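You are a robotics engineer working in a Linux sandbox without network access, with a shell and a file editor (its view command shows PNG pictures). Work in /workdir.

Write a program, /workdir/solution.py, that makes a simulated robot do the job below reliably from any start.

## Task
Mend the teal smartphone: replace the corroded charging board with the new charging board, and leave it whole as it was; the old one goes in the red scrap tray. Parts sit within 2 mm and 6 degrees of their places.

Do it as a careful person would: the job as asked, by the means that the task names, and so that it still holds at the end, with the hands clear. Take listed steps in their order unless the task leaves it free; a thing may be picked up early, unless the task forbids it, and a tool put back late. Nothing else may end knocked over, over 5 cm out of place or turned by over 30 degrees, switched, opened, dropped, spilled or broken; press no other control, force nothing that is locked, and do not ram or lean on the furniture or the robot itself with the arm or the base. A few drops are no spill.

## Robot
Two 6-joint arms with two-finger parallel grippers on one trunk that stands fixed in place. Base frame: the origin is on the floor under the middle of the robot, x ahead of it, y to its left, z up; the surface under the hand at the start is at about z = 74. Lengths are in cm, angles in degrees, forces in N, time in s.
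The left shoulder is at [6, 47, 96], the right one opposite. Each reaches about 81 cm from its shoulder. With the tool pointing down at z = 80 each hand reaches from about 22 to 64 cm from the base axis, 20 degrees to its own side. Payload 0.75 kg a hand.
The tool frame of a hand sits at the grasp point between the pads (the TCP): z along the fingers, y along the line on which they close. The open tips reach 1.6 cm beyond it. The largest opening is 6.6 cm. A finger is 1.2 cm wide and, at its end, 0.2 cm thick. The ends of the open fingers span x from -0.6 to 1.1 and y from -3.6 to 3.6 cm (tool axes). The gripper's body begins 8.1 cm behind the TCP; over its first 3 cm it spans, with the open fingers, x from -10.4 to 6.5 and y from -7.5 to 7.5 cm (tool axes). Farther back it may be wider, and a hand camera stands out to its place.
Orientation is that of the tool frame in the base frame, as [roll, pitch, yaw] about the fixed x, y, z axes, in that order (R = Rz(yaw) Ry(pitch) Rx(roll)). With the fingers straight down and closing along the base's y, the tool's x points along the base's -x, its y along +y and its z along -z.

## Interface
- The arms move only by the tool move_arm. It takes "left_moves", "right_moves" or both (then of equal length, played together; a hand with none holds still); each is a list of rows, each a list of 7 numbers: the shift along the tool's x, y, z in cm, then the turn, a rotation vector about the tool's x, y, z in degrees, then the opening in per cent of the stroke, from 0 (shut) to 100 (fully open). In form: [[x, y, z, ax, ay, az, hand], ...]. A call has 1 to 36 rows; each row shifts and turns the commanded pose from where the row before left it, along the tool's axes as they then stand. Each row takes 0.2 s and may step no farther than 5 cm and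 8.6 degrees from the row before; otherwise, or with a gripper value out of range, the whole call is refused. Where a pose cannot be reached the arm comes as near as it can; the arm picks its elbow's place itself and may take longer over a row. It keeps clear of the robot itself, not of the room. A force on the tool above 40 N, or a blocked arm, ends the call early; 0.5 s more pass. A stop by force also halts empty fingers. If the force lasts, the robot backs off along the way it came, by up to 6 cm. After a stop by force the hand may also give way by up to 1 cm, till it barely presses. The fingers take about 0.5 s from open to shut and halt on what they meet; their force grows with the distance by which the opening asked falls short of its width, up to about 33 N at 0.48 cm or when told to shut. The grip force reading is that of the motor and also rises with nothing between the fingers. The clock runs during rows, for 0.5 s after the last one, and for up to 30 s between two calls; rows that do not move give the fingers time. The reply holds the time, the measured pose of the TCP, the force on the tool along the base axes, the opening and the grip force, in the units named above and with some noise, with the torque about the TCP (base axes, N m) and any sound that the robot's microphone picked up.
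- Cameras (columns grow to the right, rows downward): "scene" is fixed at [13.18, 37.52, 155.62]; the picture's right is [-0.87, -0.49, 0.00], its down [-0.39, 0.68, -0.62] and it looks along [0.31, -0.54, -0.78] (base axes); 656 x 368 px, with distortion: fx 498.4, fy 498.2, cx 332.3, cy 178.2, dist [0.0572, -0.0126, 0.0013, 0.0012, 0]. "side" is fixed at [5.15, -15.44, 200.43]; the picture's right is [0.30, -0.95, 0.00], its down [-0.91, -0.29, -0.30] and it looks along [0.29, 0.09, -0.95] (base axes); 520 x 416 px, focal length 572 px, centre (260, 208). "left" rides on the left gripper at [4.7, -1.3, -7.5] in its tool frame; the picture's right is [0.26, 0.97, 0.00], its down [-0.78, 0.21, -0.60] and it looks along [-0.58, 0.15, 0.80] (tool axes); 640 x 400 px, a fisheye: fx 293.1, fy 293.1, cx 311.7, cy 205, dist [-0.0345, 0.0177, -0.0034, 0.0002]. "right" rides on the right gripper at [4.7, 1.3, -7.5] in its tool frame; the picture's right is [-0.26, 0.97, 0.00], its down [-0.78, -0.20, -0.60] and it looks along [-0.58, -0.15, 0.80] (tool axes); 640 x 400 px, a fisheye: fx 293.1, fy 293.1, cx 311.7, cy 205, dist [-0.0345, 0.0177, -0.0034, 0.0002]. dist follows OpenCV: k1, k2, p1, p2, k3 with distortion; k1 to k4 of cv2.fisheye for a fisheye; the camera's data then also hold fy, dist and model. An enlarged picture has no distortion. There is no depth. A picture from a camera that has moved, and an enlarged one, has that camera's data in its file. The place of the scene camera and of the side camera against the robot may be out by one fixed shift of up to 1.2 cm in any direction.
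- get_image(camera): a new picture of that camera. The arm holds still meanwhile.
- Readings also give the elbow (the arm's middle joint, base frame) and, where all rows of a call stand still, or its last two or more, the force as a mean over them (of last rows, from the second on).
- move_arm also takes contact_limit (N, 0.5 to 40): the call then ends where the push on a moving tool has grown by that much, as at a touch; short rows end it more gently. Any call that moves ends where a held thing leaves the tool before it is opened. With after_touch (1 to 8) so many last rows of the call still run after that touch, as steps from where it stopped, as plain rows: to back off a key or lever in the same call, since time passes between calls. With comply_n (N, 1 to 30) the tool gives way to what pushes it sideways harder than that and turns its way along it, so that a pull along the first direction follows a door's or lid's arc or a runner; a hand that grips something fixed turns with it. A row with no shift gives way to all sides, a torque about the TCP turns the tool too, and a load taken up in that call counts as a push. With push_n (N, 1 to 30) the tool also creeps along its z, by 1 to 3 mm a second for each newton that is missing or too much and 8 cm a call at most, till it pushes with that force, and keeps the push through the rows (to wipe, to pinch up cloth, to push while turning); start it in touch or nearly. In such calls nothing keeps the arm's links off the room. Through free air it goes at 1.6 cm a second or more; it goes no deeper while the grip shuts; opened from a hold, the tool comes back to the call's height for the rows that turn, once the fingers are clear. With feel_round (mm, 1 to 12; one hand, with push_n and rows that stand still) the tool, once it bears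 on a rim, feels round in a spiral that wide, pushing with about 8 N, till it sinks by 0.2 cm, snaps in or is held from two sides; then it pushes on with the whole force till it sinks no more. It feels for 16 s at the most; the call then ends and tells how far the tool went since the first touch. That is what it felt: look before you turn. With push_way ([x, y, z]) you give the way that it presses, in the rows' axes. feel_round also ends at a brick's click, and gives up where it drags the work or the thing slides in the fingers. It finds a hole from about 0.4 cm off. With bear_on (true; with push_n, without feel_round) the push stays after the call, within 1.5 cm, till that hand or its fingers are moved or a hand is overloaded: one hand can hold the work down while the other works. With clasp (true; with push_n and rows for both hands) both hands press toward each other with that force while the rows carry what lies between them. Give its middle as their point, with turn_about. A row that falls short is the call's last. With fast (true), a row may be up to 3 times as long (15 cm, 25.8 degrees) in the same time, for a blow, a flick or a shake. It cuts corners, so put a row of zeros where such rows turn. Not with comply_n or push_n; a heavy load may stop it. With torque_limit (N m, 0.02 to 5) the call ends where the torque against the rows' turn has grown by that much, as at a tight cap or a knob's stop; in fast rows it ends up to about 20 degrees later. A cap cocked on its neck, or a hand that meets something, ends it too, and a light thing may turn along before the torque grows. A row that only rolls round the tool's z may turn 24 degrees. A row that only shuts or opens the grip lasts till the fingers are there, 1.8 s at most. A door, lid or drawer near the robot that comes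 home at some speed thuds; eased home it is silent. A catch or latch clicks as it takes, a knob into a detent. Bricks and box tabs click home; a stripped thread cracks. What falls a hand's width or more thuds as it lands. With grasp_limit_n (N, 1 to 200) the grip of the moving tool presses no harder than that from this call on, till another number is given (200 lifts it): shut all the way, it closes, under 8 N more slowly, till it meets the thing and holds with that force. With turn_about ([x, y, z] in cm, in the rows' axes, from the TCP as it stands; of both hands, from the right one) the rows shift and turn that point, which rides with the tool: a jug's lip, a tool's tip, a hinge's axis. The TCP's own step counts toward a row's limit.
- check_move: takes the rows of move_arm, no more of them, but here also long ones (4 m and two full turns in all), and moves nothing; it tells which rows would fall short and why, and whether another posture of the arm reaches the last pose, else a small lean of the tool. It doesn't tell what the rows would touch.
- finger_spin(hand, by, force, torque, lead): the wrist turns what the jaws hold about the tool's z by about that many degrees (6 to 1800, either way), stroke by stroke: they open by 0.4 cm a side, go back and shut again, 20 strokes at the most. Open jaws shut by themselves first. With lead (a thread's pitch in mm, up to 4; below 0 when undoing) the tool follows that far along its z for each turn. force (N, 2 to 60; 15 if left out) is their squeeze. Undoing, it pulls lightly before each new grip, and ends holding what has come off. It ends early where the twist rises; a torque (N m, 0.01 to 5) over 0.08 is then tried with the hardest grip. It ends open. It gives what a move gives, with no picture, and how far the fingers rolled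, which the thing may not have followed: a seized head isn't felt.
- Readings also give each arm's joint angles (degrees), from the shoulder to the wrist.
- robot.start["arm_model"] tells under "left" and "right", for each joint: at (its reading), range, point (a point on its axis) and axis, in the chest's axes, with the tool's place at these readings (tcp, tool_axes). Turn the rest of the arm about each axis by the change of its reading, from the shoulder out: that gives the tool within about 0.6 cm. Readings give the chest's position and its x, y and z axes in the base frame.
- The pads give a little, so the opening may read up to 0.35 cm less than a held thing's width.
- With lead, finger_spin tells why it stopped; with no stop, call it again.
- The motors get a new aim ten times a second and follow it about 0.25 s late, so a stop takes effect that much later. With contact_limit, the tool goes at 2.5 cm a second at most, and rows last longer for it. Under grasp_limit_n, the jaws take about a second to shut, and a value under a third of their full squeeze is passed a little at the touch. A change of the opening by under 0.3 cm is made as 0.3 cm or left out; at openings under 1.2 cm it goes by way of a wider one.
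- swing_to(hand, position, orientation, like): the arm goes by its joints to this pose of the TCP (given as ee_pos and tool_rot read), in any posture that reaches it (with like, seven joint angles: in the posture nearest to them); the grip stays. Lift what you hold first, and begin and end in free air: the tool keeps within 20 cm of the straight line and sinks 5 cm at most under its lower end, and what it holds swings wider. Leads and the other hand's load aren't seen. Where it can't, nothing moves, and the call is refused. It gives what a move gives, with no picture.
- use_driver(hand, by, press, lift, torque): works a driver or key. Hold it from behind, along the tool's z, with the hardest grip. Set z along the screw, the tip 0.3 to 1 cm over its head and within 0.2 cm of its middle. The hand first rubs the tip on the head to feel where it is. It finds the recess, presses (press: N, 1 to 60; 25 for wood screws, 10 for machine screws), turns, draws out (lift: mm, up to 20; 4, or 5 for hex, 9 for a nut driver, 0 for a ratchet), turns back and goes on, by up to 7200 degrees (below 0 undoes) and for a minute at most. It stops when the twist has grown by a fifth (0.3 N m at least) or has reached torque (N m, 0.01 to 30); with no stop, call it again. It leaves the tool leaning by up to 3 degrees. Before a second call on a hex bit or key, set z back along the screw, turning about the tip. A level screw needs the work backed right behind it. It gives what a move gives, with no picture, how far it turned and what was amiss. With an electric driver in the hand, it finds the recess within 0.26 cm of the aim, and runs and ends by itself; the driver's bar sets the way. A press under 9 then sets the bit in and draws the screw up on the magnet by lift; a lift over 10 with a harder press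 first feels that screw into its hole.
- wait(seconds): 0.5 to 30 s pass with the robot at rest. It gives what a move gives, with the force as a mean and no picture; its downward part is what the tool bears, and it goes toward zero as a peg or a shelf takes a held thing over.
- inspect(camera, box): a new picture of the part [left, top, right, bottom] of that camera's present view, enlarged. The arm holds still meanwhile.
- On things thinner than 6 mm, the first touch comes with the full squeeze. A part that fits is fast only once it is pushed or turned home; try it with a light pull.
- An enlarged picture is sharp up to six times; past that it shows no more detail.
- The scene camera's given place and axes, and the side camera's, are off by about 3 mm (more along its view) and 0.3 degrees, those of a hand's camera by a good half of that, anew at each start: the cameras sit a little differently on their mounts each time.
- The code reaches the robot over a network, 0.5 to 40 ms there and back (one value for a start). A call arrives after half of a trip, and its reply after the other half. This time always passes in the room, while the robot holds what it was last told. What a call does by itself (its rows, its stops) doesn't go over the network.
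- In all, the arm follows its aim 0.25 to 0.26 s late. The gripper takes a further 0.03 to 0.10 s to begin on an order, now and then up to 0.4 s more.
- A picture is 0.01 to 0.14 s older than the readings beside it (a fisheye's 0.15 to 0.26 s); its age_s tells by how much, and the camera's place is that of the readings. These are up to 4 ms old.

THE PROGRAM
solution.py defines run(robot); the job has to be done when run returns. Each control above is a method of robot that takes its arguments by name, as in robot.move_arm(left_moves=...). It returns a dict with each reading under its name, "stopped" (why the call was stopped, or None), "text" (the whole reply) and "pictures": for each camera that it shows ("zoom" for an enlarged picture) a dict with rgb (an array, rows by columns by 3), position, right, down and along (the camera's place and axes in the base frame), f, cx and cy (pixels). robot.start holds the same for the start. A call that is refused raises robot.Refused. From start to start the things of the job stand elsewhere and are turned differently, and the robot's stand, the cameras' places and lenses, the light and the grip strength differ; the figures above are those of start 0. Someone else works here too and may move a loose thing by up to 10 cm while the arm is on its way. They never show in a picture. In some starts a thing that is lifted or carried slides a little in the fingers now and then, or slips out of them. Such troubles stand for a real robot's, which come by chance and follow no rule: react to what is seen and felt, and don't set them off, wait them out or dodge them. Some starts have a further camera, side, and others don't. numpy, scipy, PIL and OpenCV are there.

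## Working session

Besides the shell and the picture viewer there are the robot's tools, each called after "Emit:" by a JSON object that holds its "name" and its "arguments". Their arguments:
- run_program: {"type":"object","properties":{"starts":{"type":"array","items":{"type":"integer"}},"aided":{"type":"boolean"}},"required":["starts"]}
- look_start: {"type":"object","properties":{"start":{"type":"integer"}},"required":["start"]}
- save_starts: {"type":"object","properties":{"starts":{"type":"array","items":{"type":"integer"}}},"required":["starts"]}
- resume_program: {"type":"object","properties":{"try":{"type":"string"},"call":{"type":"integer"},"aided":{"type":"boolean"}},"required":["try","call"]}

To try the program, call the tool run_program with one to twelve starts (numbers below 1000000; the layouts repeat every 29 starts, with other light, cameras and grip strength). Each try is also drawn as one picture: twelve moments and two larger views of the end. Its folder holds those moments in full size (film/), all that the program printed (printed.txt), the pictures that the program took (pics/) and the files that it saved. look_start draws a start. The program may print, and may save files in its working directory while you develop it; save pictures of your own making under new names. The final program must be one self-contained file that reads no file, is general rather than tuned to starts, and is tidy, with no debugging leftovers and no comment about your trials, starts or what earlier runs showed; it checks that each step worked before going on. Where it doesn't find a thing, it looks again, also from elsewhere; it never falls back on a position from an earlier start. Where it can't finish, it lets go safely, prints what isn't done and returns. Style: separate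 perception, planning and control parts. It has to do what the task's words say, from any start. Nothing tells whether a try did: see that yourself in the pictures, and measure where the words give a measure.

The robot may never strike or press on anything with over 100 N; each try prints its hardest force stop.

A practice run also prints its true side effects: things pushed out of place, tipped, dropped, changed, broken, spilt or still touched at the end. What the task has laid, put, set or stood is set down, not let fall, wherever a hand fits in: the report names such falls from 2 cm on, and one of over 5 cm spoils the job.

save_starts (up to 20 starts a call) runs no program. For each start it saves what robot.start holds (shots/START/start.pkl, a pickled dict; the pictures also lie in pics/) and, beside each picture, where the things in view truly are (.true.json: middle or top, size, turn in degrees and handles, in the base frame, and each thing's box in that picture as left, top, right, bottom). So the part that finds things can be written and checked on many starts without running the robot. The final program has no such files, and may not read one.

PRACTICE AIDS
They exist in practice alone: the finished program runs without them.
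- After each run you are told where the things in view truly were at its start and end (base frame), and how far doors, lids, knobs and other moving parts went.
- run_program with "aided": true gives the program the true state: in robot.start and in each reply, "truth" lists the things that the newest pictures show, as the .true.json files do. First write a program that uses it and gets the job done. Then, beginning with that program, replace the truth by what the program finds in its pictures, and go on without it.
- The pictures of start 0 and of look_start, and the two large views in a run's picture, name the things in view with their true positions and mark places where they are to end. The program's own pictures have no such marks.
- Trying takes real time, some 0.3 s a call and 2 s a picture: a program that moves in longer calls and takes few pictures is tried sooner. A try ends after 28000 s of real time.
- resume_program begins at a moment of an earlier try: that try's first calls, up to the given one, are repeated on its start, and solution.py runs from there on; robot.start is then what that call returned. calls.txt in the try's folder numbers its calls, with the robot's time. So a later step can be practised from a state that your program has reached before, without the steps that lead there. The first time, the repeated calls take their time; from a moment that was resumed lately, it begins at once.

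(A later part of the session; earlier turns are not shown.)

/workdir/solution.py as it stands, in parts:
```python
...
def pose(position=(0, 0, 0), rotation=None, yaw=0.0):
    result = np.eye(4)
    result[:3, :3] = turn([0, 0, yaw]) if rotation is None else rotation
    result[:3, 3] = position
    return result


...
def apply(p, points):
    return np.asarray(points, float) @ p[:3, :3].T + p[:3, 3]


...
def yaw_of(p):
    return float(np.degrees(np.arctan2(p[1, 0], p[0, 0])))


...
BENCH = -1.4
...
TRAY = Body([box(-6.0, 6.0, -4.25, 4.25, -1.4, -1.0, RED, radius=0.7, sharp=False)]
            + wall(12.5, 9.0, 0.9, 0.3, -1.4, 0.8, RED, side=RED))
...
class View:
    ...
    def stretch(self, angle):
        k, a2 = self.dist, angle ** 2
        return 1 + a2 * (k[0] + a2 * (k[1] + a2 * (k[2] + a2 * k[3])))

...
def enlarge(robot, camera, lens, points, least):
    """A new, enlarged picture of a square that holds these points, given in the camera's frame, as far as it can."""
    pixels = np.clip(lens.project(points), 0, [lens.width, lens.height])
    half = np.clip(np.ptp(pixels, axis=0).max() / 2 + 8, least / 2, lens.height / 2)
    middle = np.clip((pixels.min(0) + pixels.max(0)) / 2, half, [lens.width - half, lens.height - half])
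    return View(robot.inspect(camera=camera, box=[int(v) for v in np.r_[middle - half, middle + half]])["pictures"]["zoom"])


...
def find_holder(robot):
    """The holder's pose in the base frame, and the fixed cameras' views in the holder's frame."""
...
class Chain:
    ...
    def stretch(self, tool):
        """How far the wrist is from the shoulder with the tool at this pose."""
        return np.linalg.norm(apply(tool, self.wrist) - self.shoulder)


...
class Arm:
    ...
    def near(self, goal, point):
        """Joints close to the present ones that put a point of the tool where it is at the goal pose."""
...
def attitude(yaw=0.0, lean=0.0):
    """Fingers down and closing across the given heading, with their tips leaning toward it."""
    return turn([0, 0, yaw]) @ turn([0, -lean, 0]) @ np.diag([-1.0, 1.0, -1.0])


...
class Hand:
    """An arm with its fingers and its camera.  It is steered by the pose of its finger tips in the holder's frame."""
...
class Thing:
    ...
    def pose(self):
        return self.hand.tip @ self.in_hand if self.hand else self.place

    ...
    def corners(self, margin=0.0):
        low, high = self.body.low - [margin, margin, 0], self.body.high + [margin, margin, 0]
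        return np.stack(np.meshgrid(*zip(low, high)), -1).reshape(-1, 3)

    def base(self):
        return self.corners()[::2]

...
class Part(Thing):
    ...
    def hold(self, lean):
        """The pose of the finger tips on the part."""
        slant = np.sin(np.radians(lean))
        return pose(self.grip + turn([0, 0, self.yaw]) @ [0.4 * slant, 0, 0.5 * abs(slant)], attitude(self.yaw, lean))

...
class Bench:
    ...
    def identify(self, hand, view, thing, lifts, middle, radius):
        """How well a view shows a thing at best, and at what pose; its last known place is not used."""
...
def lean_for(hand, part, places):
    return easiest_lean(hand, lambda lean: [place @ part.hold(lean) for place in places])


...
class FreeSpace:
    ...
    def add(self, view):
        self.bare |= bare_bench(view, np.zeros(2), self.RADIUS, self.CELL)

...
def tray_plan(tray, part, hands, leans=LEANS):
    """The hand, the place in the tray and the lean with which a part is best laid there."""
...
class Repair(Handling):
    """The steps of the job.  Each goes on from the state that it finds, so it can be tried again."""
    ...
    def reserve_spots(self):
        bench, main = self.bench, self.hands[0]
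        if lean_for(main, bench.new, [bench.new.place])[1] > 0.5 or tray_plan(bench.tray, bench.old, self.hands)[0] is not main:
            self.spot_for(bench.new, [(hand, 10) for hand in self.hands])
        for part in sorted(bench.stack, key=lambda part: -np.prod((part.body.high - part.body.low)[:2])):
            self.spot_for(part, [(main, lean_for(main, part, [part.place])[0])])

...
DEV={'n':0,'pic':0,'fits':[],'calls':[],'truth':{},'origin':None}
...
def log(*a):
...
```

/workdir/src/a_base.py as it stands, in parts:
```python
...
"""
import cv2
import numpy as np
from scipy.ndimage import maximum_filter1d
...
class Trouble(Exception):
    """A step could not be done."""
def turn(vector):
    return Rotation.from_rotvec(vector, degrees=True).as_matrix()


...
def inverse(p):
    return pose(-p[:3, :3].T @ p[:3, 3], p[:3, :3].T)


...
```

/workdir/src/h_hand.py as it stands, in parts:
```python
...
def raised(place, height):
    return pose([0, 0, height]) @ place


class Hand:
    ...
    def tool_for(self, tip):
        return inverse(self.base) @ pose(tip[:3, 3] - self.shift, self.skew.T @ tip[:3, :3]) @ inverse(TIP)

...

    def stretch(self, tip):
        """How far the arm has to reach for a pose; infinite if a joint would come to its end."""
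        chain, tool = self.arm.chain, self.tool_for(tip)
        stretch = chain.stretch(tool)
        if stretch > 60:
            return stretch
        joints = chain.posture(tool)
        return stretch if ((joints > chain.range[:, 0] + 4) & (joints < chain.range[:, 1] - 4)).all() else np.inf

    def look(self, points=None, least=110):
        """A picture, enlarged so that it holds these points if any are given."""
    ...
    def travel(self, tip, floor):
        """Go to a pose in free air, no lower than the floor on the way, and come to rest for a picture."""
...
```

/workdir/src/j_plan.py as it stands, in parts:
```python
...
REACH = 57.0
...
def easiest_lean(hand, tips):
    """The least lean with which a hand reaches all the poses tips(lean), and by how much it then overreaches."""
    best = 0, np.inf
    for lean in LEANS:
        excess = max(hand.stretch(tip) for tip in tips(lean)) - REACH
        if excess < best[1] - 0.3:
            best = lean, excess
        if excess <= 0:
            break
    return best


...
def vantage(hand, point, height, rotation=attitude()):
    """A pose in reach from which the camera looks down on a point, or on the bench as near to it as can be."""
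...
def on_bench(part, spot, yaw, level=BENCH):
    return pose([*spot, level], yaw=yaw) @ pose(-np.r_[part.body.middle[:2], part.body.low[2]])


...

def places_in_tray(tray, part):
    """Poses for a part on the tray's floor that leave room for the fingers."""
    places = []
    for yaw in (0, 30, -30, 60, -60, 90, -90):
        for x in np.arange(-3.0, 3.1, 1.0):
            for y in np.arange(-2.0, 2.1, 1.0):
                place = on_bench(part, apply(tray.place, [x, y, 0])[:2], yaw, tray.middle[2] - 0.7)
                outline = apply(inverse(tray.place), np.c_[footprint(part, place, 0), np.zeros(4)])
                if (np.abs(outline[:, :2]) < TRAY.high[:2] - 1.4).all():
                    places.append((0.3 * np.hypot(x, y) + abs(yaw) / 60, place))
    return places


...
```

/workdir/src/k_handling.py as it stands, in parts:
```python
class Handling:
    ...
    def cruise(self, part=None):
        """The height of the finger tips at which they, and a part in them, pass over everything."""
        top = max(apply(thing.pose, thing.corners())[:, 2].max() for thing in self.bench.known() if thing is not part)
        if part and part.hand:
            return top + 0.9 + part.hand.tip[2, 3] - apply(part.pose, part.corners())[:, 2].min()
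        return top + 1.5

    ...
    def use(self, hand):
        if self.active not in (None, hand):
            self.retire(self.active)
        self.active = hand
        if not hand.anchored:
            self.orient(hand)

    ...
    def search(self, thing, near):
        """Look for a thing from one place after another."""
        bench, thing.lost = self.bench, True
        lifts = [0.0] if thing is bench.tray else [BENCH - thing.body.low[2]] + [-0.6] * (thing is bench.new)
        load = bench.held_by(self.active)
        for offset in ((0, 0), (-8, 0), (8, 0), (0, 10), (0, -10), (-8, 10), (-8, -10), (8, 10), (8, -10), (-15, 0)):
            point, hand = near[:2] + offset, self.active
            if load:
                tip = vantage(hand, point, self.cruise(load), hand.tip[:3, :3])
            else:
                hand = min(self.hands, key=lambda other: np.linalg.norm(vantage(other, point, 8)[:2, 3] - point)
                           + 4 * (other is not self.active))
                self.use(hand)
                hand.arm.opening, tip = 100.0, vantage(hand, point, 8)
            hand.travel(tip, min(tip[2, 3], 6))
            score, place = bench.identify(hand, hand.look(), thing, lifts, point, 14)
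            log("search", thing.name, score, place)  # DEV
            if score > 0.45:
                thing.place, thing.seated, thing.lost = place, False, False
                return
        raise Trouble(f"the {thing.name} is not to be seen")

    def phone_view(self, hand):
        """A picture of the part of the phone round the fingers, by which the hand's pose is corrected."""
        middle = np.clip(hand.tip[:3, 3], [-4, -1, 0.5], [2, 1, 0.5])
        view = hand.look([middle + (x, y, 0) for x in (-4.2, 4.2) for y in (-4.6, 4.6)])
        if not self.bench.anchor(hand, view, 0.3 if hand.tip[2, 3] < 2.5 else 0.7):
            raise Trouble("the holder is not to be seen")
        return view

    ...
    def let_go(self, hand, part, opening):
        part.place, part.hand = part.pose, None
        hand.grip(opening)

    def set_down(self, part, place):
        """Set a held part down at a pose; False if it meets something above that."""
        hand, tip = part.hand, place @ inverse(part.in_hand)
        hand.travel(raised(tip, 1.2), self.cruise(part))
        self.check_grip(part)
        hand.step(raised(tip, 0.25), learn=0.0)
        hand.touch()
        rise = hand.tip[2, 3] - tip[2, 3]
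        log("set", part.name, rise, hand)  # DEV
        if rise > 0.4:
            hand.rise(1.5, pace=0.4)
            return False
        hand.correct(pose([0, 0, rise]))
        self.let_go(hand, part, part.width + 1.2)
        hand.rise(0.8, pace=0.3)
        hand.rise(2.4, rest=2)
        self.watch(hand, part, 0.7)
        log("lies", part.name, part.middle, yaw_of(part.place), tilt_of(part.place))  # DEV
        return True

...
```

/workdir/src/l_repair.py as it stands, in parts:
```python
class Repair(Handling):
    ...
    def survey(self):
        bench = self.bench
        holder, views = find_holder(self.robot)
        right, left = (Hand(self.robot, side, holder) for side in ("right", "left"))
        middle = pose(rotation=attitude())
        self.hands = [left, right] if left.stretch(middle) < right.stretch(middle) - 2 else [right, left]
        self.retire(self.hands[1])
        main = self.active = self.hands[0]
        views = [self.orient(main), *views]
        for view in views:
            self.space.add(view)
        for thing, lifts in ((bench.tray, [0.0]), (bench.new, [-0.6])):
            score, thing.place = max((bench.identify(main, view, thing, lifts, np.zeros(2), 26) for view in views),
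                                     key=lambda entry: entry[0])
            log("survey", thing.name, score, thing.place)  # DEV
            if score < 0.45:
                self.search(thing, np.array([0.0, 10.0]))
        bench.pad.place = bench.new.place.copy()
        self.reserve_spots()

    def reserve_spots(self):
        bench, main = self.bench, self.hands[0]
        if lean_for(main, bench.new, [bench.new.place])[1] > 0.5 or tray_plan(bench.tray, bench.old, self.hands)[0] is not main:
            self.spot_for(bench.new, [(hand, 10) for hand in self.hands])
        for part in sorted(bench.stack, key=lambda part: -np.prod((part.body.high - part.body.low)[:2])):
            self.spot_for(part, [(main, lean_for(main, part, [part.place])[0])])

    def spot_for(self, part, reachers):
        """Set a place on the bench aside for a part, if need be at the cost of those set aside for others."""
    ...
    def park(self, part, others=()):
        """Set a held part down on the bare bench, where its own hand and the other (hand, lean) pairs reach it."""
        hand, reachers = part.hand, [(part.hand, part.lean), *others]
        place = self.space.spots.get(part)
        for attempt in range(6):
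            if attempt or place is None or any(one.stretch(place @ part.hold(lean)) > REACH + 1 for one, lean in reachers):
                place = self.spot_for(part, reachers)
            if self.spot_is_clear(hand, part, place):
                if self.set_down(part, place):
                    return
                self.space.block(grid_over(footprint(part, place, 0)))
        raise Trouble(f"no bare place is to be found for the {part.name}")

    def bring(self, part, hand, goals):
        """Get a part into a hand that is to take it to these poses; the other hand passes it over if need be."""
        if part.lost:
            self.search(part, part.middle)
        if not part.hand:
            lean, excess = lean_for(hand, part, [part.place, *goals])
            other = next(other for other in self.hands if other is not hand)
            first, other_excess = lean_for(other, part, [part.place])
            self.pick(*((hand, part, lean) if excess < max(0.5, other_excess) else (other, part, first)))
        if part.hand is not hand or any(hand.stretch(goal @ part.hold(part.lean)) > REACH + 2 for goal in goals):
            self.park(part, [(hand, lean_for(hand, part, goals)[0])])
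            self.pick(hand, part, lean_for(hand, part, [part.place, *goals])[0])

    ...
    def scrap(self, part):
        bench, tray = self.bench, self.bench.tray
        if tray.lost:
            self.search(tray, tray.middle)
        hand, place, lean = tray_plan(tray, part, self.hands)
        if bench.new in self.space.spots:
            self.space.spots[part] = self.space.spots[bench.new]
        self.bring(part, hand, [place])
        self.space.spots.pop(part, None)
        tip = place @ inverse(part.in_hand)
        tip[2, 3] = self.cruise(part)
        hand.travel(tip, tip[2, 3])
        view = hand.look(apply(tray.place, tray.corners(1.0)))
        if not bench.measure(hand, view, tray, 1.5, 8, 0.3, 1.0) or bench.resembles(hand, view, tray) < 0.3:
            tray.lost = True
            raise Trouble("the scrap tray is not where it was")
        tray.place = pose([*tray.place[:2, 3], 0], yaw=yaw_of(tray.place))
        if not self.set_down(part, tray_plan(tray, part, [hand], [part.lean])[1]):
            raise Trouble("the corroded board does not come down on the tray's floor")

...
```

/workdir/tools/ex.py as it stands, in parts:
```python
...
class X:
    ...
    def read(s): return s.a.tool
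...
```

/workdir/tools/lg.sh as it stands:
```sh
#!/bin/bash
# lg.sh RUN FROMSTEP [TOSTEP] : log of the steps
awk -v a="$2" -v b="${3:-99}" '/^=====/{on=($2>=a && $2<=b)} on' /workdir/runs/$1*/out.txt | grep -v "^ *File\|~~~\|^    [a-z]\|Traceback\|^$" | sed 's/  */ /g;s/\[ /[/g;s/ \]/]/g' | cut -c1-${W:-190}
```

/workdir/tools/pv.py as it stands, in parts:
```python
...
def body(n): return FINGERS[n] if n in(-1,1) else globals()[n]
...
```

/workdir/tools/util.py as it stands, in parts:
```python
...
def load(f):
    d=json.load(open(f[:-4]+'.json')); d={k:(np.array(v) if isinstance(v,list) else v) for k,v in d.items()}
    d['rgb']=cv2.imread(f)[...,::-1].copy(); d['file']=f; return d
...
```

```bash
cd /workdir && cat > /tmp/t3.py <<'EOF'
exec(open('/workdir/solution.py').read())
os.chdir('/tmp');open('out.txt','w')
class R: pass
import sys
for s in map(int,sys.argv[1:]) if sys.argv[1:] else range(29):
    r=R();r.start=pickle.load(open(f'/workdir/shots/{s}/start.pkl','rb'));r.start['pictures'].pop('side')
    job=Repair(r);bench=job.bench
    holder,views=find_holder(r)
    right,left=(Hand(r,side,holder) for side in('right','left'))
    middle=pose(rotation=attitude())
    job.hands=[left,right] if left.stretch(middle)<right.stretch(middle)-2 else [right,left];h,o2=job.hands
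    for v in views: job.space.add(v)
    sc=[]
    for thing,lifts in((bench.tray,[0.0]),(bench.new,[-0.6])):
        score,thing.place=max((bench.identify(None,view,thing,lifts,np.zeros(2),26) for view in views),key=lambda e:e[0],default=(0,None));sc.append(round(score,2))
    if sc[1]<0.45: bench.new.place=pose([-0.8,12.5,-0.6])
    if sc[0]<0.45: bench.tray.place=pose([4.7,14,0],yaw=90)
    bench.pad.place=bench.new.place.copy()
    try: job.reserve_spots();e=''
    except Trouble as t: e=str(t)
    o=[f"{p.name[-5:]} {apply(pl,p.body.middle)[:2].round(0).astype(int)}{yaw_of(pl):.0f}" for p,pl in job.space.spots.items()]
    th,pl,tl=tray_plan(bench.tray,bench.old,job.hands)
    print(s,holder[:2,3].round(0),h.side[0],sc,'leans',[lean_for(h,p,[p.place])[0] for p in bench.stack],'new',np.round(lean_for(h,bench.new,[bench.new.place]),1),'tray',th.side[0],tl,e,' '.join(o).replace('  ',' '))
EOF
python3 /tmp/t3.py 0 1 2 3 4 5 6 7 8 13 15 20
```

```text
0 [48. -5.] r [0.61, 0.57] leans [20, 15, 5, 0, 15, 10] new [20.   3.7] tray r 0  board [-18 10]0 cover [-19 -19]90 ttery [-22  8]0 coil [-18 -28]-90 cable [-10 -25]-90 guard [-23 -6]0 eaker [-12 -14]0
1 [44.  6.] l [0.74, 0.66] leans [10, 0, 0, 0, 0, 0] new [  0.  -12.4] tray l 0  cover [-14  0]90 ttery [-12 10]0 coil [-14 -9]90 cable [-14 16]0 guard [-18  8]0 eaker [-17 12]0
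2 [44.  1.] r [0.27, 0.45] leans [20, 20, 15, -5, 20, 20] new [-20.   21.6] tray l 0  board [-12  0]0 cover [-14 10]90 ttery [-12 -9]0 coil [-16 -1]0 cable [-18 -9]90 guard [-12 -14]0 eaker [ 13 -17]0
3 [49. -9.] r [0.71, 0.62] leans [10, 0, 0, 0, 0, 0] new [20.  -0.2] tray l 20  board [-15  9]0 cover [-17  0]0 ttery [-13 -8]0 coil [-19  8]0 cable [-21 -6]0 guard [-12  6]90 eaker [-18 -10]0
4 [43. -4.] r [0.52, 0.46] leans [5, 0, 0, 0, 0, 0] new [20.   1.6] tray r 0  board [-14 -2]-90 cover [-15 -10]90 ttery [-12 -20]0 coil [-11 -28]0 cable [-18 -22]90 guard [-19 -1]90 eaker [-14 -26]0
5 [49. -4.] r [0.73, 0.25] leans [20, 20, 10, -5, 20, 15] new [20.   4.8] tray l 10  board [-13  4]0 cover [-17 -5]0 ttery [-13 -13]0 coil [-17  3]0 cable [-21 -11]0 guard [-17  8]0 eaker [-21  1]0
6 [49.  5.] l [0.66, 0.66] leans [20, 15, 0, 5, 15, 10] new [ 0.  -8.3] tray l 0  cover [-17  0]0 ttery [-13  8]0 coil [-15 -8]0 cable [-21  6]0 guard [-20 -6]0 eaker [-18 10]0
7 [44. -4.] r [0.64, 0.62] leans [10, 5, 0, 0, 5, 0] new [15.   3.2] tray l 0  cover [-15  0]90 ttery [-12 -10]0 coil [-17  9]90 cable [ 14 -18]-90 guard [-18 -8]0 eaker [-11 -15]90
8 [ 49. -15.] r [0.77, 0.7] leans [0, 0, 0, 0, 0, 0] new [ 5.  -1.1] tray r 20  cover [-17  0]0 ttery [-13 -8]0 coil [-12  8]0 cable [-20  6]0 guard [-19 -6]0 eaker [-16 10]0
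13 [44.  1.] r [0.7, 0.62] leans [20, 20, 15, -5, 20, 20] new [20.   6.4] tray r 0  board [-12 -2]0 cover [-14 -12]90 ttery [-12 -23]0 coil [ 14 -16]0 cable [-13 -28]0 guard [-16 -2]0 eaker [-17 -21]0
15 [50. -8.] r [0.66, 0.46] leans [15, 5, 0, 0, 5, 5] new [20.   1.3] tray r 0  board [-18  2]-90 cover [-17 -4]0 ttery [-13 -12]0 coil [-18 -12]0 cable [-14 -18]0 guard [-13  2]0 eaker [-22  5]0Traceback (most recent call last):
  File "/tmp/t3.py", line 22, in <module>
    th,pl,tl=tray_plan(bench.tray,bench.old,job.hands)
             ~~~~~~~~~^^^^^^^^^^^^^^^^^^^^^^^^^^^^^^^^
  File "<string>", line 1143, in tray_plan
Trouble: the scrap tray is out of reach
```

```bash
cd /workdir && python3 - <<'EOF'
p='/workdir/src/j_plan.py';s=open(p).read()
s=s[:s.index('def places_in_tray')]+'''def tray_plan(tray, part, hands):
    """The hand, the place in the tray and the lean of the fingers with which a part is best laid there."""
    fingers = [(x, y, -2.6) for x in (-1.3, 1.3) for y in np.array([-1, 1]) * (part.width / 2 + 2.0)]
    options = []
    for x, y, yaw in itertools.product(np.arange(-4, 4.1), np.arange(-2, 2.1), range(-90, 91, 30)):
        place = on_bench(part, apply(tray.place, [x, y, 0])[:2], yaw, BENCH + 0.4)
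        for lean in range(0, 41, 10):
            tip = place @ part.hold(lean)
            outline = apply(inverse(tray.place), np.r_[apply(place, part.base()), apply(tip, fingers)])
            if (np.abs(outline[:, :2]) < TRAY.high[:2] - 0.9).all():
                for hand in hands:
                    excess = max(hand.arm.chain.stretch(hand.tool_for(raised(tip, 2))) - REACH, 0)
                    cost = 0.5 * np.hypot(x, y) + abs(yaw) / 60 + (lean / 10) ** 2 + 5 * excess + 8 * (hand is not hands[0])
                    options.append((cost, hand, place, lean))
    for _, hand, place, lean in sorted(options, key=lambda option: option[0]):
        if hand.stretch(place @ part.hold(lean)) < REACH + 2:
            return hand, place, lean
    raise Trouble("the scrap tray is out of reach")


'''
open(p,'w').write(s)
p='/workdir/src/a_base.py';s=open(p).read()
s=s.replace("import cv2\n","import itertools\n\nimport cv2\n");open(p,'w').write(s)

p='/workdir/src/k_handling.py';s=open(p).read()
s=s.replace('''    def set_down(self, part, place):
        """Set a held part down at a pose; False if it meets something above that."""
        hand, tip = part.hand, place @ inverse(part.in_hand)
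''','''    def tip_for(self, part, place, tilt=0.0):
        """The pose of the finger tips that puts a held part at a pose, or stands it there on its edge by a tilt."""
        tip = place @ inverse(part.in_hand) @ pose(rotation=turn([0, -tilt, 0]))
        level, tilted = (apply(where, part.corners())[:, 2].min() for where in (place, tip @ part.in_hand))
        return raised(tip, level - tilted)

    def set_down(self, part, place, tilt=0.0):
        """Set a held part down at a pose; False if it meets something above that."""
        hand, tip = part.hand, self.tip_for(part, place, tilt)
''')
s=s.replace('''        self.let_go(hand, part, part.width + 1.2)
''','''        self.let_go(hand, part, part.width + 1.2)
        part.place = pose((part.middle - apply(place, part.body.middle)) * [1, 1, 0]) @ place
''')
a=s.index('        for offset in ((0, 0), (-8, 0), (8, 0)');b=s.index('    def phone_view')
s=s[:a]+'''        stops = [near[:2] + offset for offset in itertools.product((0, -8, 8), (0, 10, -10))]
        stops += [point for point in np.array(list(itertools.product((-18, -8, 3), (12, 0, -12))))
                  if np.abs(point - near[:2]).max() > 12]
        best = 0.35, None
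        for point in stops:
            hand = self.active
            if load:
                tip = vantage(hand, point, self.cruise(load), hand.tip[:3, :3])
            else:
                hand = min(self.hands, key=lambda other: np.linalg.norm(vantage(other, point, 8)[:2, 3] - point)
                           + 4 * (other is not self.active))
                self.use(hand)
                hand.arm.opening, tip = 100.0, vantage(hand, point, 8)
            hand.travel(tip, min(tip[2, 3], 6))
            best = max(best, bench.identify(hand, hand.look(), thing, lifts, point, 14), key=lambda entry: entry[0])
            log("search", thing.name, *best)  # DEV
            if best[0] > 0.55:
                break
        if best[1] is None:
            raise Trouble(f"the {thing.name} is not to be seen")
        thing.place, thing.seated, thing.lost = best[1], False, False

'''+s[b:]
open(p,'w').write(s)

p='/workdir/src/l_repair.py';s=open(p).read()
s=s.replace('''        right, left = (Hand(self.robot, side, holder) for side in ("right", "left"))
        middle = pose(rotation=attitude())
        self.hands = [left, right] if left.stretch(middle) < right.stretch(middle) - 2 else [right, left]
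''','''        self.hands = sorted((Hand(self.robot, side, holder) for side in ("right", "left")),
                            key=lambda hand: hand.distance(np.zeros(3)))
''')
s=s.replace('''            if score < 0.45:
                self.search(thing, np.array([0.0, 10.0]))
        bench.pad.place = bench.new.place.copy()
''','''            if score < 0.55:
                self.search(thing, thing.middle if score > 0.35 else np.zeros(2))
        bench.pad.place = bench.new.place.copy()
        self.hands.sort(key=lambda hand: hand.distance(np.zeros(3)) + 0.15 * hand.distance(bench.new.middle))
''')
s=s.replace('''            self.spot_for(bench.new, [(hand, 10) for hand in self.hands])
''','''            self.spot_for(bench.new, [(hand, 15) for hand in self.hands])
''')
s=s.replace('''        self.bring(part, hand, [place])
        self.space.spots.pop(part, None)
        tip = place @ inverse(part.in_hand)
''','''        self.bring(part, hand, [])
        self.space.spots.pop(part, None)
        tip = self.tip_for(part, place, lean - part.lean)
''')
s=s.replace('''        if not self.set_down(part, tray_plan(tray, part, [hand], [part.lean])[1]):
''','''        _, place, lean = tray_plan(tray, part, [hand])
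        if not self.set_down(part, place, lean - part.lean):
''')
s=s.replace('''            self.park(part, [(hand, lean_for(hand, part, goals)[0])])
''','''            self.park(part, [(hand, max(15, lean_for(hand, part, goals)[0]))])
''').replace('''        for attempt in range(6):
''','''        for attempt in range(6):
''')
open(p,'w').write(s)
p='/workdir/src/h_hand.py';s=open(p).read()
s=s.replace('''    def stretch(self, tip):''','''    def distance(self, point):
        """How far a point is from the shoulder, on the level."""
        return np.linalg.norm((point - apply(self.base, self.arm.chain.shoulder))[:2])

    def stretch(self, tip):''')
open(p,'w').write(s)
p='/workdir/src/j_plan.py';s=open(p).read()
s=s.replace("max(hand.stretch(tip) for tip in tips(lean))","max((hand.stretch(tip) for tip in tips(lean)), default=0)")
open(p,'w').write(s)
s=open('/tmp/t3.py').read()
s=s.replace("    try: job.reserve","    job.hands.sort(key=lambda hand: hand.distance(np.zeros(3)) + 0.15 * hand.distance(bench.new.middle));h=job.hands[0]\n    try: job.reserve").replace("if sc[1]<0.45","if sc[1]<0.5")
s=s.replace("'tray',th.side[0],tl,","'tray',th.side[0],tl,round(th.stretch(pl@bench.old.hold(tl)),1),round(yaw_of(pl)),")
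open('/tmp/t3.py','w').write(s)
EOF
tools/mk.sh; python3 - <<'EOF'
exec(open('/workdir/solution.py').read())
a=pose(rotation=attitude(0,0))@pose(rotation=turn([0,-20,0]));print(np.abs(a[:3,:3]-attitude(0,20)).max())
EOF
python3 /tmp/t3.py 0 2 3 4 5 7 8 13 15 20
```

```text
0.0
0 [48. -5.] r [0.61, 0.57] leans [20, 15, 5, 0, 15, 10] new [20.   3.7] tray r 0 47.5 0  board [-16 10]0 cover [-19 -19]90 ttery [-21  9]90 coil [-18 -28]-90 cable [-10 -25]-90 guard [-23 -6]0 eaker [-12 -14]0
2 [44.  1.] l [0.27, 0.45] leans [20, 10, 0, 5, 10, 10] new [ 0.  -9.2] tray l 0 54.6 0  cover [-15  0]-90 ttery [-12 10]0 coil [-12 18]0 cable [-18 11]90 guard [-17 -8]0 eaker [-16 18]0
3 [49. -9.] r [0.71, 0.62] leans [10, 0, 0, 0, 0, 0] new [20.  -0.2] tray l 20 56.5 -30  board [-14  8]0 cover [-17  0]0 ttery [-13 -8]0 coil [-18  8]0 cable [-21 -6]0 guard [-11  7]-90 eaker [-18 -10]0
4 [43. -4.] r [0.52, 0.46] leans [5, 0, 0, 0, 0, 0] new [20.   1.4] tray r 0 55.7 0  board [-14 -2]-90 cover [-15 -10]90 ttery [-12 -20]0 coil [-11 -28]0 cable [-18 -22]90 guard [-19 -1]90 eaker [-14 -26]0
5 [49. -4.] r [0.73, 0.25] leans [20, 20, 10, -5, 20, 15] new [20.   4.8] tray l 10 56.6 0  board [-12  4]0 cover [-17 -5]0 ttery [-17  3]0 coil [-12 -13]0 cable [-19 -11]0 guard [-17  8]0 eaker [-16 -15]0
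7 [44. -4.] r [0.64, 0.62] leans [10, 5, 0, 0, 5, 0] new [15.   3.2] tray l 0 56.8 -30  cover [-15  0]90 ttery [-12 -10]0 coil [-17  9]90 cable [ 14 -18]-90 guard [-18 -8]0 eaker [-11 -15]90
8 [ 49. -15.] r [0.77, 0.7] leans [0, 0, 0, 0, 0, 0] new [ 5.  -1.1] tray r 30 56.0 30  cover [-17  0]0 ttery [-13 -8]0 coil [-12  8]0 cable [-20  6]0 guard [-19 -6]0 eaker [-16 10]0
13 [44.  1.] l [0.7, 0.62] leans [20, 15, 0, 5, 15, 10] new [ 0.  -8.9] tray l 0 45.0 -30  cover [-15 -7]-90 ttery [ 1 11]0 coil [ 7 11]0 cable [-10 20]0 guard [ 0 16]0 eaker [-19 18]0
15 [50. -8.] r [0.66, 0.46] leans [15, 5, 0, 0, 5, 5] new [20.   1.2] tray r 10 56.3 0  board [-14  2]-90 cover [-17 -4]0 ttery [-13 -12]0 coil [-18 -12]0 cable [-14 -18]0 guard [-20  2]0 eaker [-22  5]0
20 [ 54. -15.] r [0.58, 0.63] leans [10, 5, 0, 0, 5, 0] new [15.  -0.4] tray r 30 58.3 60  cover [-17  0]0 ttery [-13 -8]0 coil [-12  8]0 cable [-20  6]0 guard [-18 -6]0 eaker [-18 -9]0
```

Emit:
{"name": "run_program", "arguments": {"starts": [1,2,4,5], "aided": true}}

```text
start 1: the program ran to its end; ended at 320 s after 270 calls; force stops 3, the hardest at 40 N; side effects: sp frame is still touched; picture: runs/023_start1/film.png
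truly, at the start (base frame, cm): new charging board middle [38.0, 18.0, 75.3], turned -90.0 degrees; smartphone frame middle [43.8, 5.5, 76.0], turned -90.0 degrees; teal back cover middle [43.8, 5.5, 76.3], turned -90.0 degrees; scrap top [48.5, 19.5, 74.4], turned -90.0 degrees; red scrap tray middle [48.5, 19.5, 75.1], turned -90.0 degrees; display module middle [40.5, -21.2, 75.3], turned -90.0 degrees; smartphone leaflet middle [71.0, 5.8, 87.3], turned -89.0 degrees; earpiece capsule middle [40.5, -27.3, 75.3], turned -90.0 degrees; round loudspeaker middle [51.0, -21.2, 75.4], turned -90.0 degrees
truly, at the end (base frame, cm): new charging board middle [38.8, 5.5, 75.9], turned -91.0 degrees; white battery middle [31.2, 15.9, 74.2], turned -90.0 degrees; square loudspeaker middle [28.7, 22.4, 74.4], turned -90.0 degrees; charging coil middle [25.6, 16.3, 74.3], turned -90.0 degrees; smartphone frame middle [43.8, 5.5, 76.0], turned -90.0 degrees; amber link cable middle [42.4, 4.5, 76.1], turned -90.0 degrees; connector guard middle [32.3, 20.9, 74.2], turned -90.0 degrees; teal back cover middle [29.3, 5.6, 74.5], turned 0.0 degrees; corroded charging board middle [48.2, 19.5, 74.6], turned -90.0 degrees; scrap top [48.5, 19.5, 74.4], turned -90.0 degrees; red scrap tray middle [48.5, 19.5, 75.1], turned -90.0 degrees; rubber keypad middle [40.5, -38.0, 75.4], turned -90.0 degrees; white torch lamp middle [40.5, -32.0, 75.4], turned -90.0 degrees; smartphone leaflet middle [71.0, 5.8, 87.3], turned -89.0 degrees; earpiece capsule middle [40.5, -27.3, 75.3], turned -90.0 degrees; round loudspeaker middle [51.0, -21.2, 75.4], turned -90.0 degrees
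FAILED Trouble('the left arm stopped: stopped in row 11 (left hand): the force on the tool passed its limit at 40 N (the readings are from after the stop); the commanded pose is now the measured one')

start 2: the program ran to its end; ended at 180 s after 138 calls; force stops 0; side effects: sp battery is still touched; picture: runs/023_start2/film.png
truly, at the start (base frame, cm): new charging board middle [38.0, 13.0, 75.3], turned -90.0 degrees; smartphone frame middle [43.8, 0.5, 76.0], turned -90.0 degrees; teal back cover middle [43.8, 0.5, 76.3], turned -90.0 degrees; scrap top [48.5, 14.5, 74.4], turned -90.0 degrees; display module middle [40.5, -26.2, 75.3], turned -90.0 degrees; red scrap tray middle [48.5, 14.5, 75.1], turned -90.0 degrees; earpiece capsule middle [40.5, -32.3, 75.3], turned -90.0 degrees; round loudspeaker middle [51.0, -26.2, 75.4], turned -90.0 degrees; white torch lamp middle [40.5, -37.0, 75.4], turned -90.0 degrees; grey chassis middle [53.0, -34.0, 75.7], turned -90.0 degrees; rubber keypad middle [40.5, -43.0, 75.4], turned -90.0 degrees; smartphone leaflet middle [72.2, -1.3, 87.3], turned -91.0 degrees
truly, at the end (base frame, cm): new charging board middle [38.0, 13.0, 75.3], turned -90.0 degrees; white battery middle [29.0, 14.6, 79.2], turned -88.0 degrees; square loudspeaker middle [26.5, 10.4, 74.4], turned -90.0 degrees; charging coil middle [31.7, 20.0, 74.3], turned 2.0 degrees; smartphone frame middle [43.8, 0.5, 76.0], turned -90.0 degrees; amber link cable middle [42.9, -0.3, 75.9], turned -90.0 degrees; connector guard middle [26.3, 7.0, 74.2], turned -88.0 degrees; teal back cover middle [30.5, -0.1, 74.5], turned -166.0 degrees; corroded charging board middle [38.8, 0.5, 75.9], turned -91.0 degrees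; scrap top [48.5, 14.5, 74.4], turned -90.0 degrees; red scrap tray middle [48.5, 14.5, 75.1], turned -90.0 degrees; white torch lamp middle [40.5, -37.0, 75.4], turned -90.0 degrees; earpiece capsule middle [40.5, -32.3, 75.3], turned -90.0 degrees; rubber keypad middle [40.5, -43.0, 75.4], turned -90.0 degrees; display module middle [40.5, -26.2, 75.3], turned -90.0 degrees; grey chassis middle [53.0, -34.0, 75.7], turned -90.0 degrees
FAILED Trouble('there is no room on the bench for the battery')

start 4: the program ran to its end; ended at 413 s after 350 calls; force stops 3, the hardest at 40 N; side effects: sp link is still touched; picture: runs/023_start4/film.png
truly, at the start (base frame, cm): new charging board middle [38.0, 8.0, 75.3], turned -90.0 degrees; smartphone frame middle [43.8, -4.5, 76.0], turned -90.0 degrees; teal back cover middle [43.8, -4.5, 76.3], turned -90.0 degrees; scrap top [30.1, 4.9, 74.4], turned 100.0 degrees; display module middle [40.5, -31.2, 75.3], turned -90.0 degrees; round loudspeaker middle [51.0, -31.2, 75.4], turned -90.0 degrees; earpiece capsule middle [40.5, -37.3, 75.3], turned -90.0 degrees; red scrap tray middle [30.1, 4.9, 75.1], turned 100.0 degrees; white torch lamp middle [40.5, -42.0, 75.4], turned -90.0 degrees; grey chassis middle [53.0, -39.0, 75.7], turned -90.0 degrees; smartphone leaflet middle [70.7, -6.4, 87.3], turned -85.0 degrees; rubber keypad middle [40.5, -48.0, 75.4], turned -90.0 degrees; front housing middle [53.0, -48.0, 75.6], turned -90.0 degrees
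truly, at the end (base frame, cm): new charging board middle [38.9, -4.4, 75.9], turned -90.0 degrees; white battery middle [31.0, -24.0, 74.2], turned -90.0 degrees; square loudspeaker middle [24.3, -5.0, 74.4], turned -90.0 degrees; charging coil middle [25.0, -24.1, 74.3], turned -90.0 degrees; smartphone frame middle [43.8, -4.5, 75.9], turned -90.0 degrees; amber link cable middle [42.5, -4.8, 76.2], turned -92.0 degrees; connector guard middle [32.9, -33.9, 74.2], turned -90.0 degrees; teal back cover middle [29.3, -13.8, 74.5], turned -4.0 degrees; corroded charging board middle [30.5, 5.4, 74.6], turned -90.0 degrees; scrap top [30.1, 4.9, 74.4], turned 100.0 degrees; red scrap tray middle [30.1, 4.9, 75.1], turned 100.0 degrees; display module middle [40.5, -31.2, 75.3], turned -90.0 degrees; round loudspeaker middle [51.0, -31.2, 75.4], turned -90.0 degrees; smartphone leaflet middle [70.7, -6.4, 87.3], turned -85.0 degrees; earpiece capsule middle [40.5, -37.3, 75.3], turned -90.0 degrees; grey chassis middle [53.0, -39.0, 75.7], turned -90.0 degrees
FAILED Trouble('the right arm stopped: stopped in row 9 (right hand): the force on the tool passed its limit at 40 N (the readings are from after the stop); the commanded pose is now the measured one')

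start 5: the program ran to its end; ended at 352 s after 324 calls; force stops 3, the hardest at 48 N; side effects: none; picture: runs/023_start5/film.png
truly, at the start (base frame, cm): new charging board middle [43.0, 8.0, 75.3], turned -90.0 degrees; smartphone frame middle [48.8, -4.5, 76.0], turned -90.0 degrees; teal back cover middle [48.8, -4.5, 76.3], turned -90.0 degrees; scrap top [53.5, 9.5, 74.4], turned -90.0 degrees; red scrap tray middle [53.5, 9.5, 75.1], turned -90.0 degrees; display module middle [45.5, -31.2, 75.3], turned -90.0 degrees; earpiece capsule middle [45.5, -37.3, 75.3], turned -90.0 degrees; round loudspeaker middle [56.0, -31.2, 75.4], turned -90.0 degrees; white torch lamp middle [45.5, -42.0, 75.4], turned -90.0 degrees
truly, at the end (base frame, cm): new charging board middle [43.8, -4.5, 75.9], turned -90.0 degrees; white battery middle [31.5, -0.2, 74.2], turned -89.0 degrees; square loudspeaker middle [32.8, -18.3, 74.4], turned -88.0 degrees; charging coil middle [37.4, -23.5, 74.3], turned -88.0 degrees; smartphone frame middle [48.8, -4.5, 76.0], turned -90.0 degrees; amber link cable middle [29.5, -15.3, 74.2], turned -98.0 degrees; connector guard middle [26.2, -2.3, 74.2], turned -89.0 degrees; teal back cover middle [31.5, -8.1, 74.5], turned -88.0 degrees; corroded charging board middle [55.1, 11.5, 74.6], turned -120.0 degrees; scrap top [53.5, 9.5, 74.4], turned -90.0 degrees; display module middle [45.5, -31.2, 75.3], turned -90.0 degrees; earpiece capsule middle [45.5, -37.3, 75.3], turned -90.0 degrees; round loudspeaker middle [56.0, -31.2, 75.4], turned -90.0 degrees; white torch lamp middle [45.5, -42.0, 75.4], turned -90.0 degrees; red scrap tray middle [53.5, 9.5, 75.1], turned -90.0 degrees; grey chassis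 middle [58.0, -39.0, 75.7], turned -90.0 degrees
FAILED Trouble('the fingers did not close on the link cable')
```

```bash
cd /workdir; W=150 tools/lg.sh 023_start1 9; grep -h "spot check\|resembles" runs/023_start1/out.txt | cut -d' ' -f1,2,4- | tr '\n' ';' | cut -c1-1500
```

```text
===== 9 fit the link cable call 209 real 388 cpu 38
212 resembles link cable 0.94
215 resembles link cable 0.88
215 pick link cable 0.71 [-0.11 -0.03 -0.82] | l tip [-11.58 -8.98 -0.29] F [-8. 14. 1.] gap 2.8 off [-0.4 -0.1]
217 touch 0.08 | l tip [-11.65 -9.11 -1.24] F [0. -0. 10.] gap 2.82 off [0.8 -0.1]
220 grip 10 [-0.17 0.04 0.23] | l tip [-11.59 -8.94 -1.27] F [-10. 24. 9.] gap 1.3 off [0.6 0.2]
221 lift 0.45 [0.06 0.01 0.49]
222 lift 1.0 [0.07 0.03 0.95]
226 seat link cable [-0.09 -0.18 1.54] 0.32 [-0.06 -0. 0.24 0.35 -0.11 1.93]
229 seat link cable [0.02 -0.14 0.65] 0.17 [-0.05 -0.01 0.24 0.35 -0.11 1.88]
231 seat link cable [0.04 -0.03 0.24] 0.05 [-0.05 -0.01 0.24 0.35 -0.11 1.87]
235 check link cable True [0.05 0. 0.] 0.05 0.0
 T cable -1,-0.8,0.7 y0 t0 z0.4
240 press 10 0.2 | l tip [3.29 -0.93 0.9] F [-4. 6. 4.] gap 0.0 off [0.3 0.1]
241 press 10 0.8 | l tip [3.41 -1.09 0.91] F [-2. 4. 7.] gap 0.0 off [0.8 0.2]
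242 press 10 1.4 | l tip [3.49 -1.15 0.9] F [-9. 11. 12.] gap 0.0 off [1.5 0.2]
243 press 10 2.0 | l tip [3.68 -1.36 0.57] F [2. -3. 15.] gap 0.0 off [1.5 0.5]
244 press 10 2.6 | l tip [3.7 -1.37 0.55] F [-3. 2. 22.] gap 0.0 off [2.1 0.6]
245 !! ['stopped in row 12 (left hand): the force on the tool passed its limit at 40 N (the readings are from after the stop); the commanded pose is n
245 TROUBLE the left arm stopped: stopped in row 12 (left hand): the force on the tool passed its limit at 40 N (the readings are from after the stop)
254 press 10 0.2 | l tip [3.03 -0.7 0.95] F [-20. 22. 7.] gap 0.0 off [1.7 -1.]
255 press 10 0.8 | l tip [3.28 -0.97 0.94] F [-19. 19. 12.] gap 0.02 off [1.9 -0.3]
256 press 10 1.4 | l tip [3.72 -1.13 0.59] F [1. -1. 13.] gap 0.0 off [2. 0.]
257 press 10 2.0 | l tip [3.73 -1.14 0.57] F [3. -5. 16.] gap 0.0 off [2.5 0.2]
258 press 10 2.6 | l tip [3.76 -1.16 0.56] F [-22. 22. 25.] gap 0.0 off [3. 0.4]
259 !! ['stopped in row 10 (left hand): the force on the tool passed its limit at 40 N (the readings are from after the stop); the commanded pose is n
259 TROUBLE the left arm stopped: stopped in row 10 (left hand): the force on the tool passed its limit at 40 N (the readings are from after the stop)
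265 press 10 0.2 | l tip [3.11 -0.81 0.95] F [-14. 15. 8.] gap 0.0 off [1.2 0.1]
266 press 10 0.8 | l tip [3.4 -0.89 0.64] F [-9. 9. 18.] gap 0.0 off [1.5 -0.]
267 press 10 1.4 | l tip [3.56 -1.03 0.59] F [-5. 6. 13.] gap 0.02 off [1.8 0.5]
268 press 10 2.0 | l tip [3.64 -1.13 0.58] F [-8. 7. 19.] gap 0.02 off [2.3 0.7]
269 press 10 2.6 | l tip [3.67 -1.18 0.57] F [-19. 21. 25.] gap 0.05 off [2.9 0.6]
270 !! ['stopped in row 11 (left hand): the force on the tool passed its limit at 40 N (the readings are from after the stop); the commanded pose is n
270 TROUBLE the left arm stopped: stopped in row 11 (left hand): the force on the tool passed its limit at 40 N (the readings are from after the stop)
FAILED ^^^^^^^^^
<run_path>.Trouble: the left arm stopped: stopped in row 11 (left hand): the force on the tool passed its limit at 40 N (the readings are from after t
 T new -5,0,0.5 y-1 t0 z0.3 | cable -1.4,-1,0.7 y0 t2 z0.4
22 spot back cover 6814 0 1019;30 resembles cover 0.7;46 spot charging coil 3164 0 666;54 resembles coil 0.9;70 spot connector guard 925 0 0;78 resembles guard 0.54;93 spot loudspeaker 665 0 2200;102 resembles 0.83;123 spot battery 3779 0 0;132 resembles 0.79;149 spot link cable 2854 0 0;158 resembles cable 0.94;179 resembles board 0.76;181 resembles board 0.88;185 resembles board 0.88;212 resembles cable 0.94;215 resembles cable 0.88;
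```

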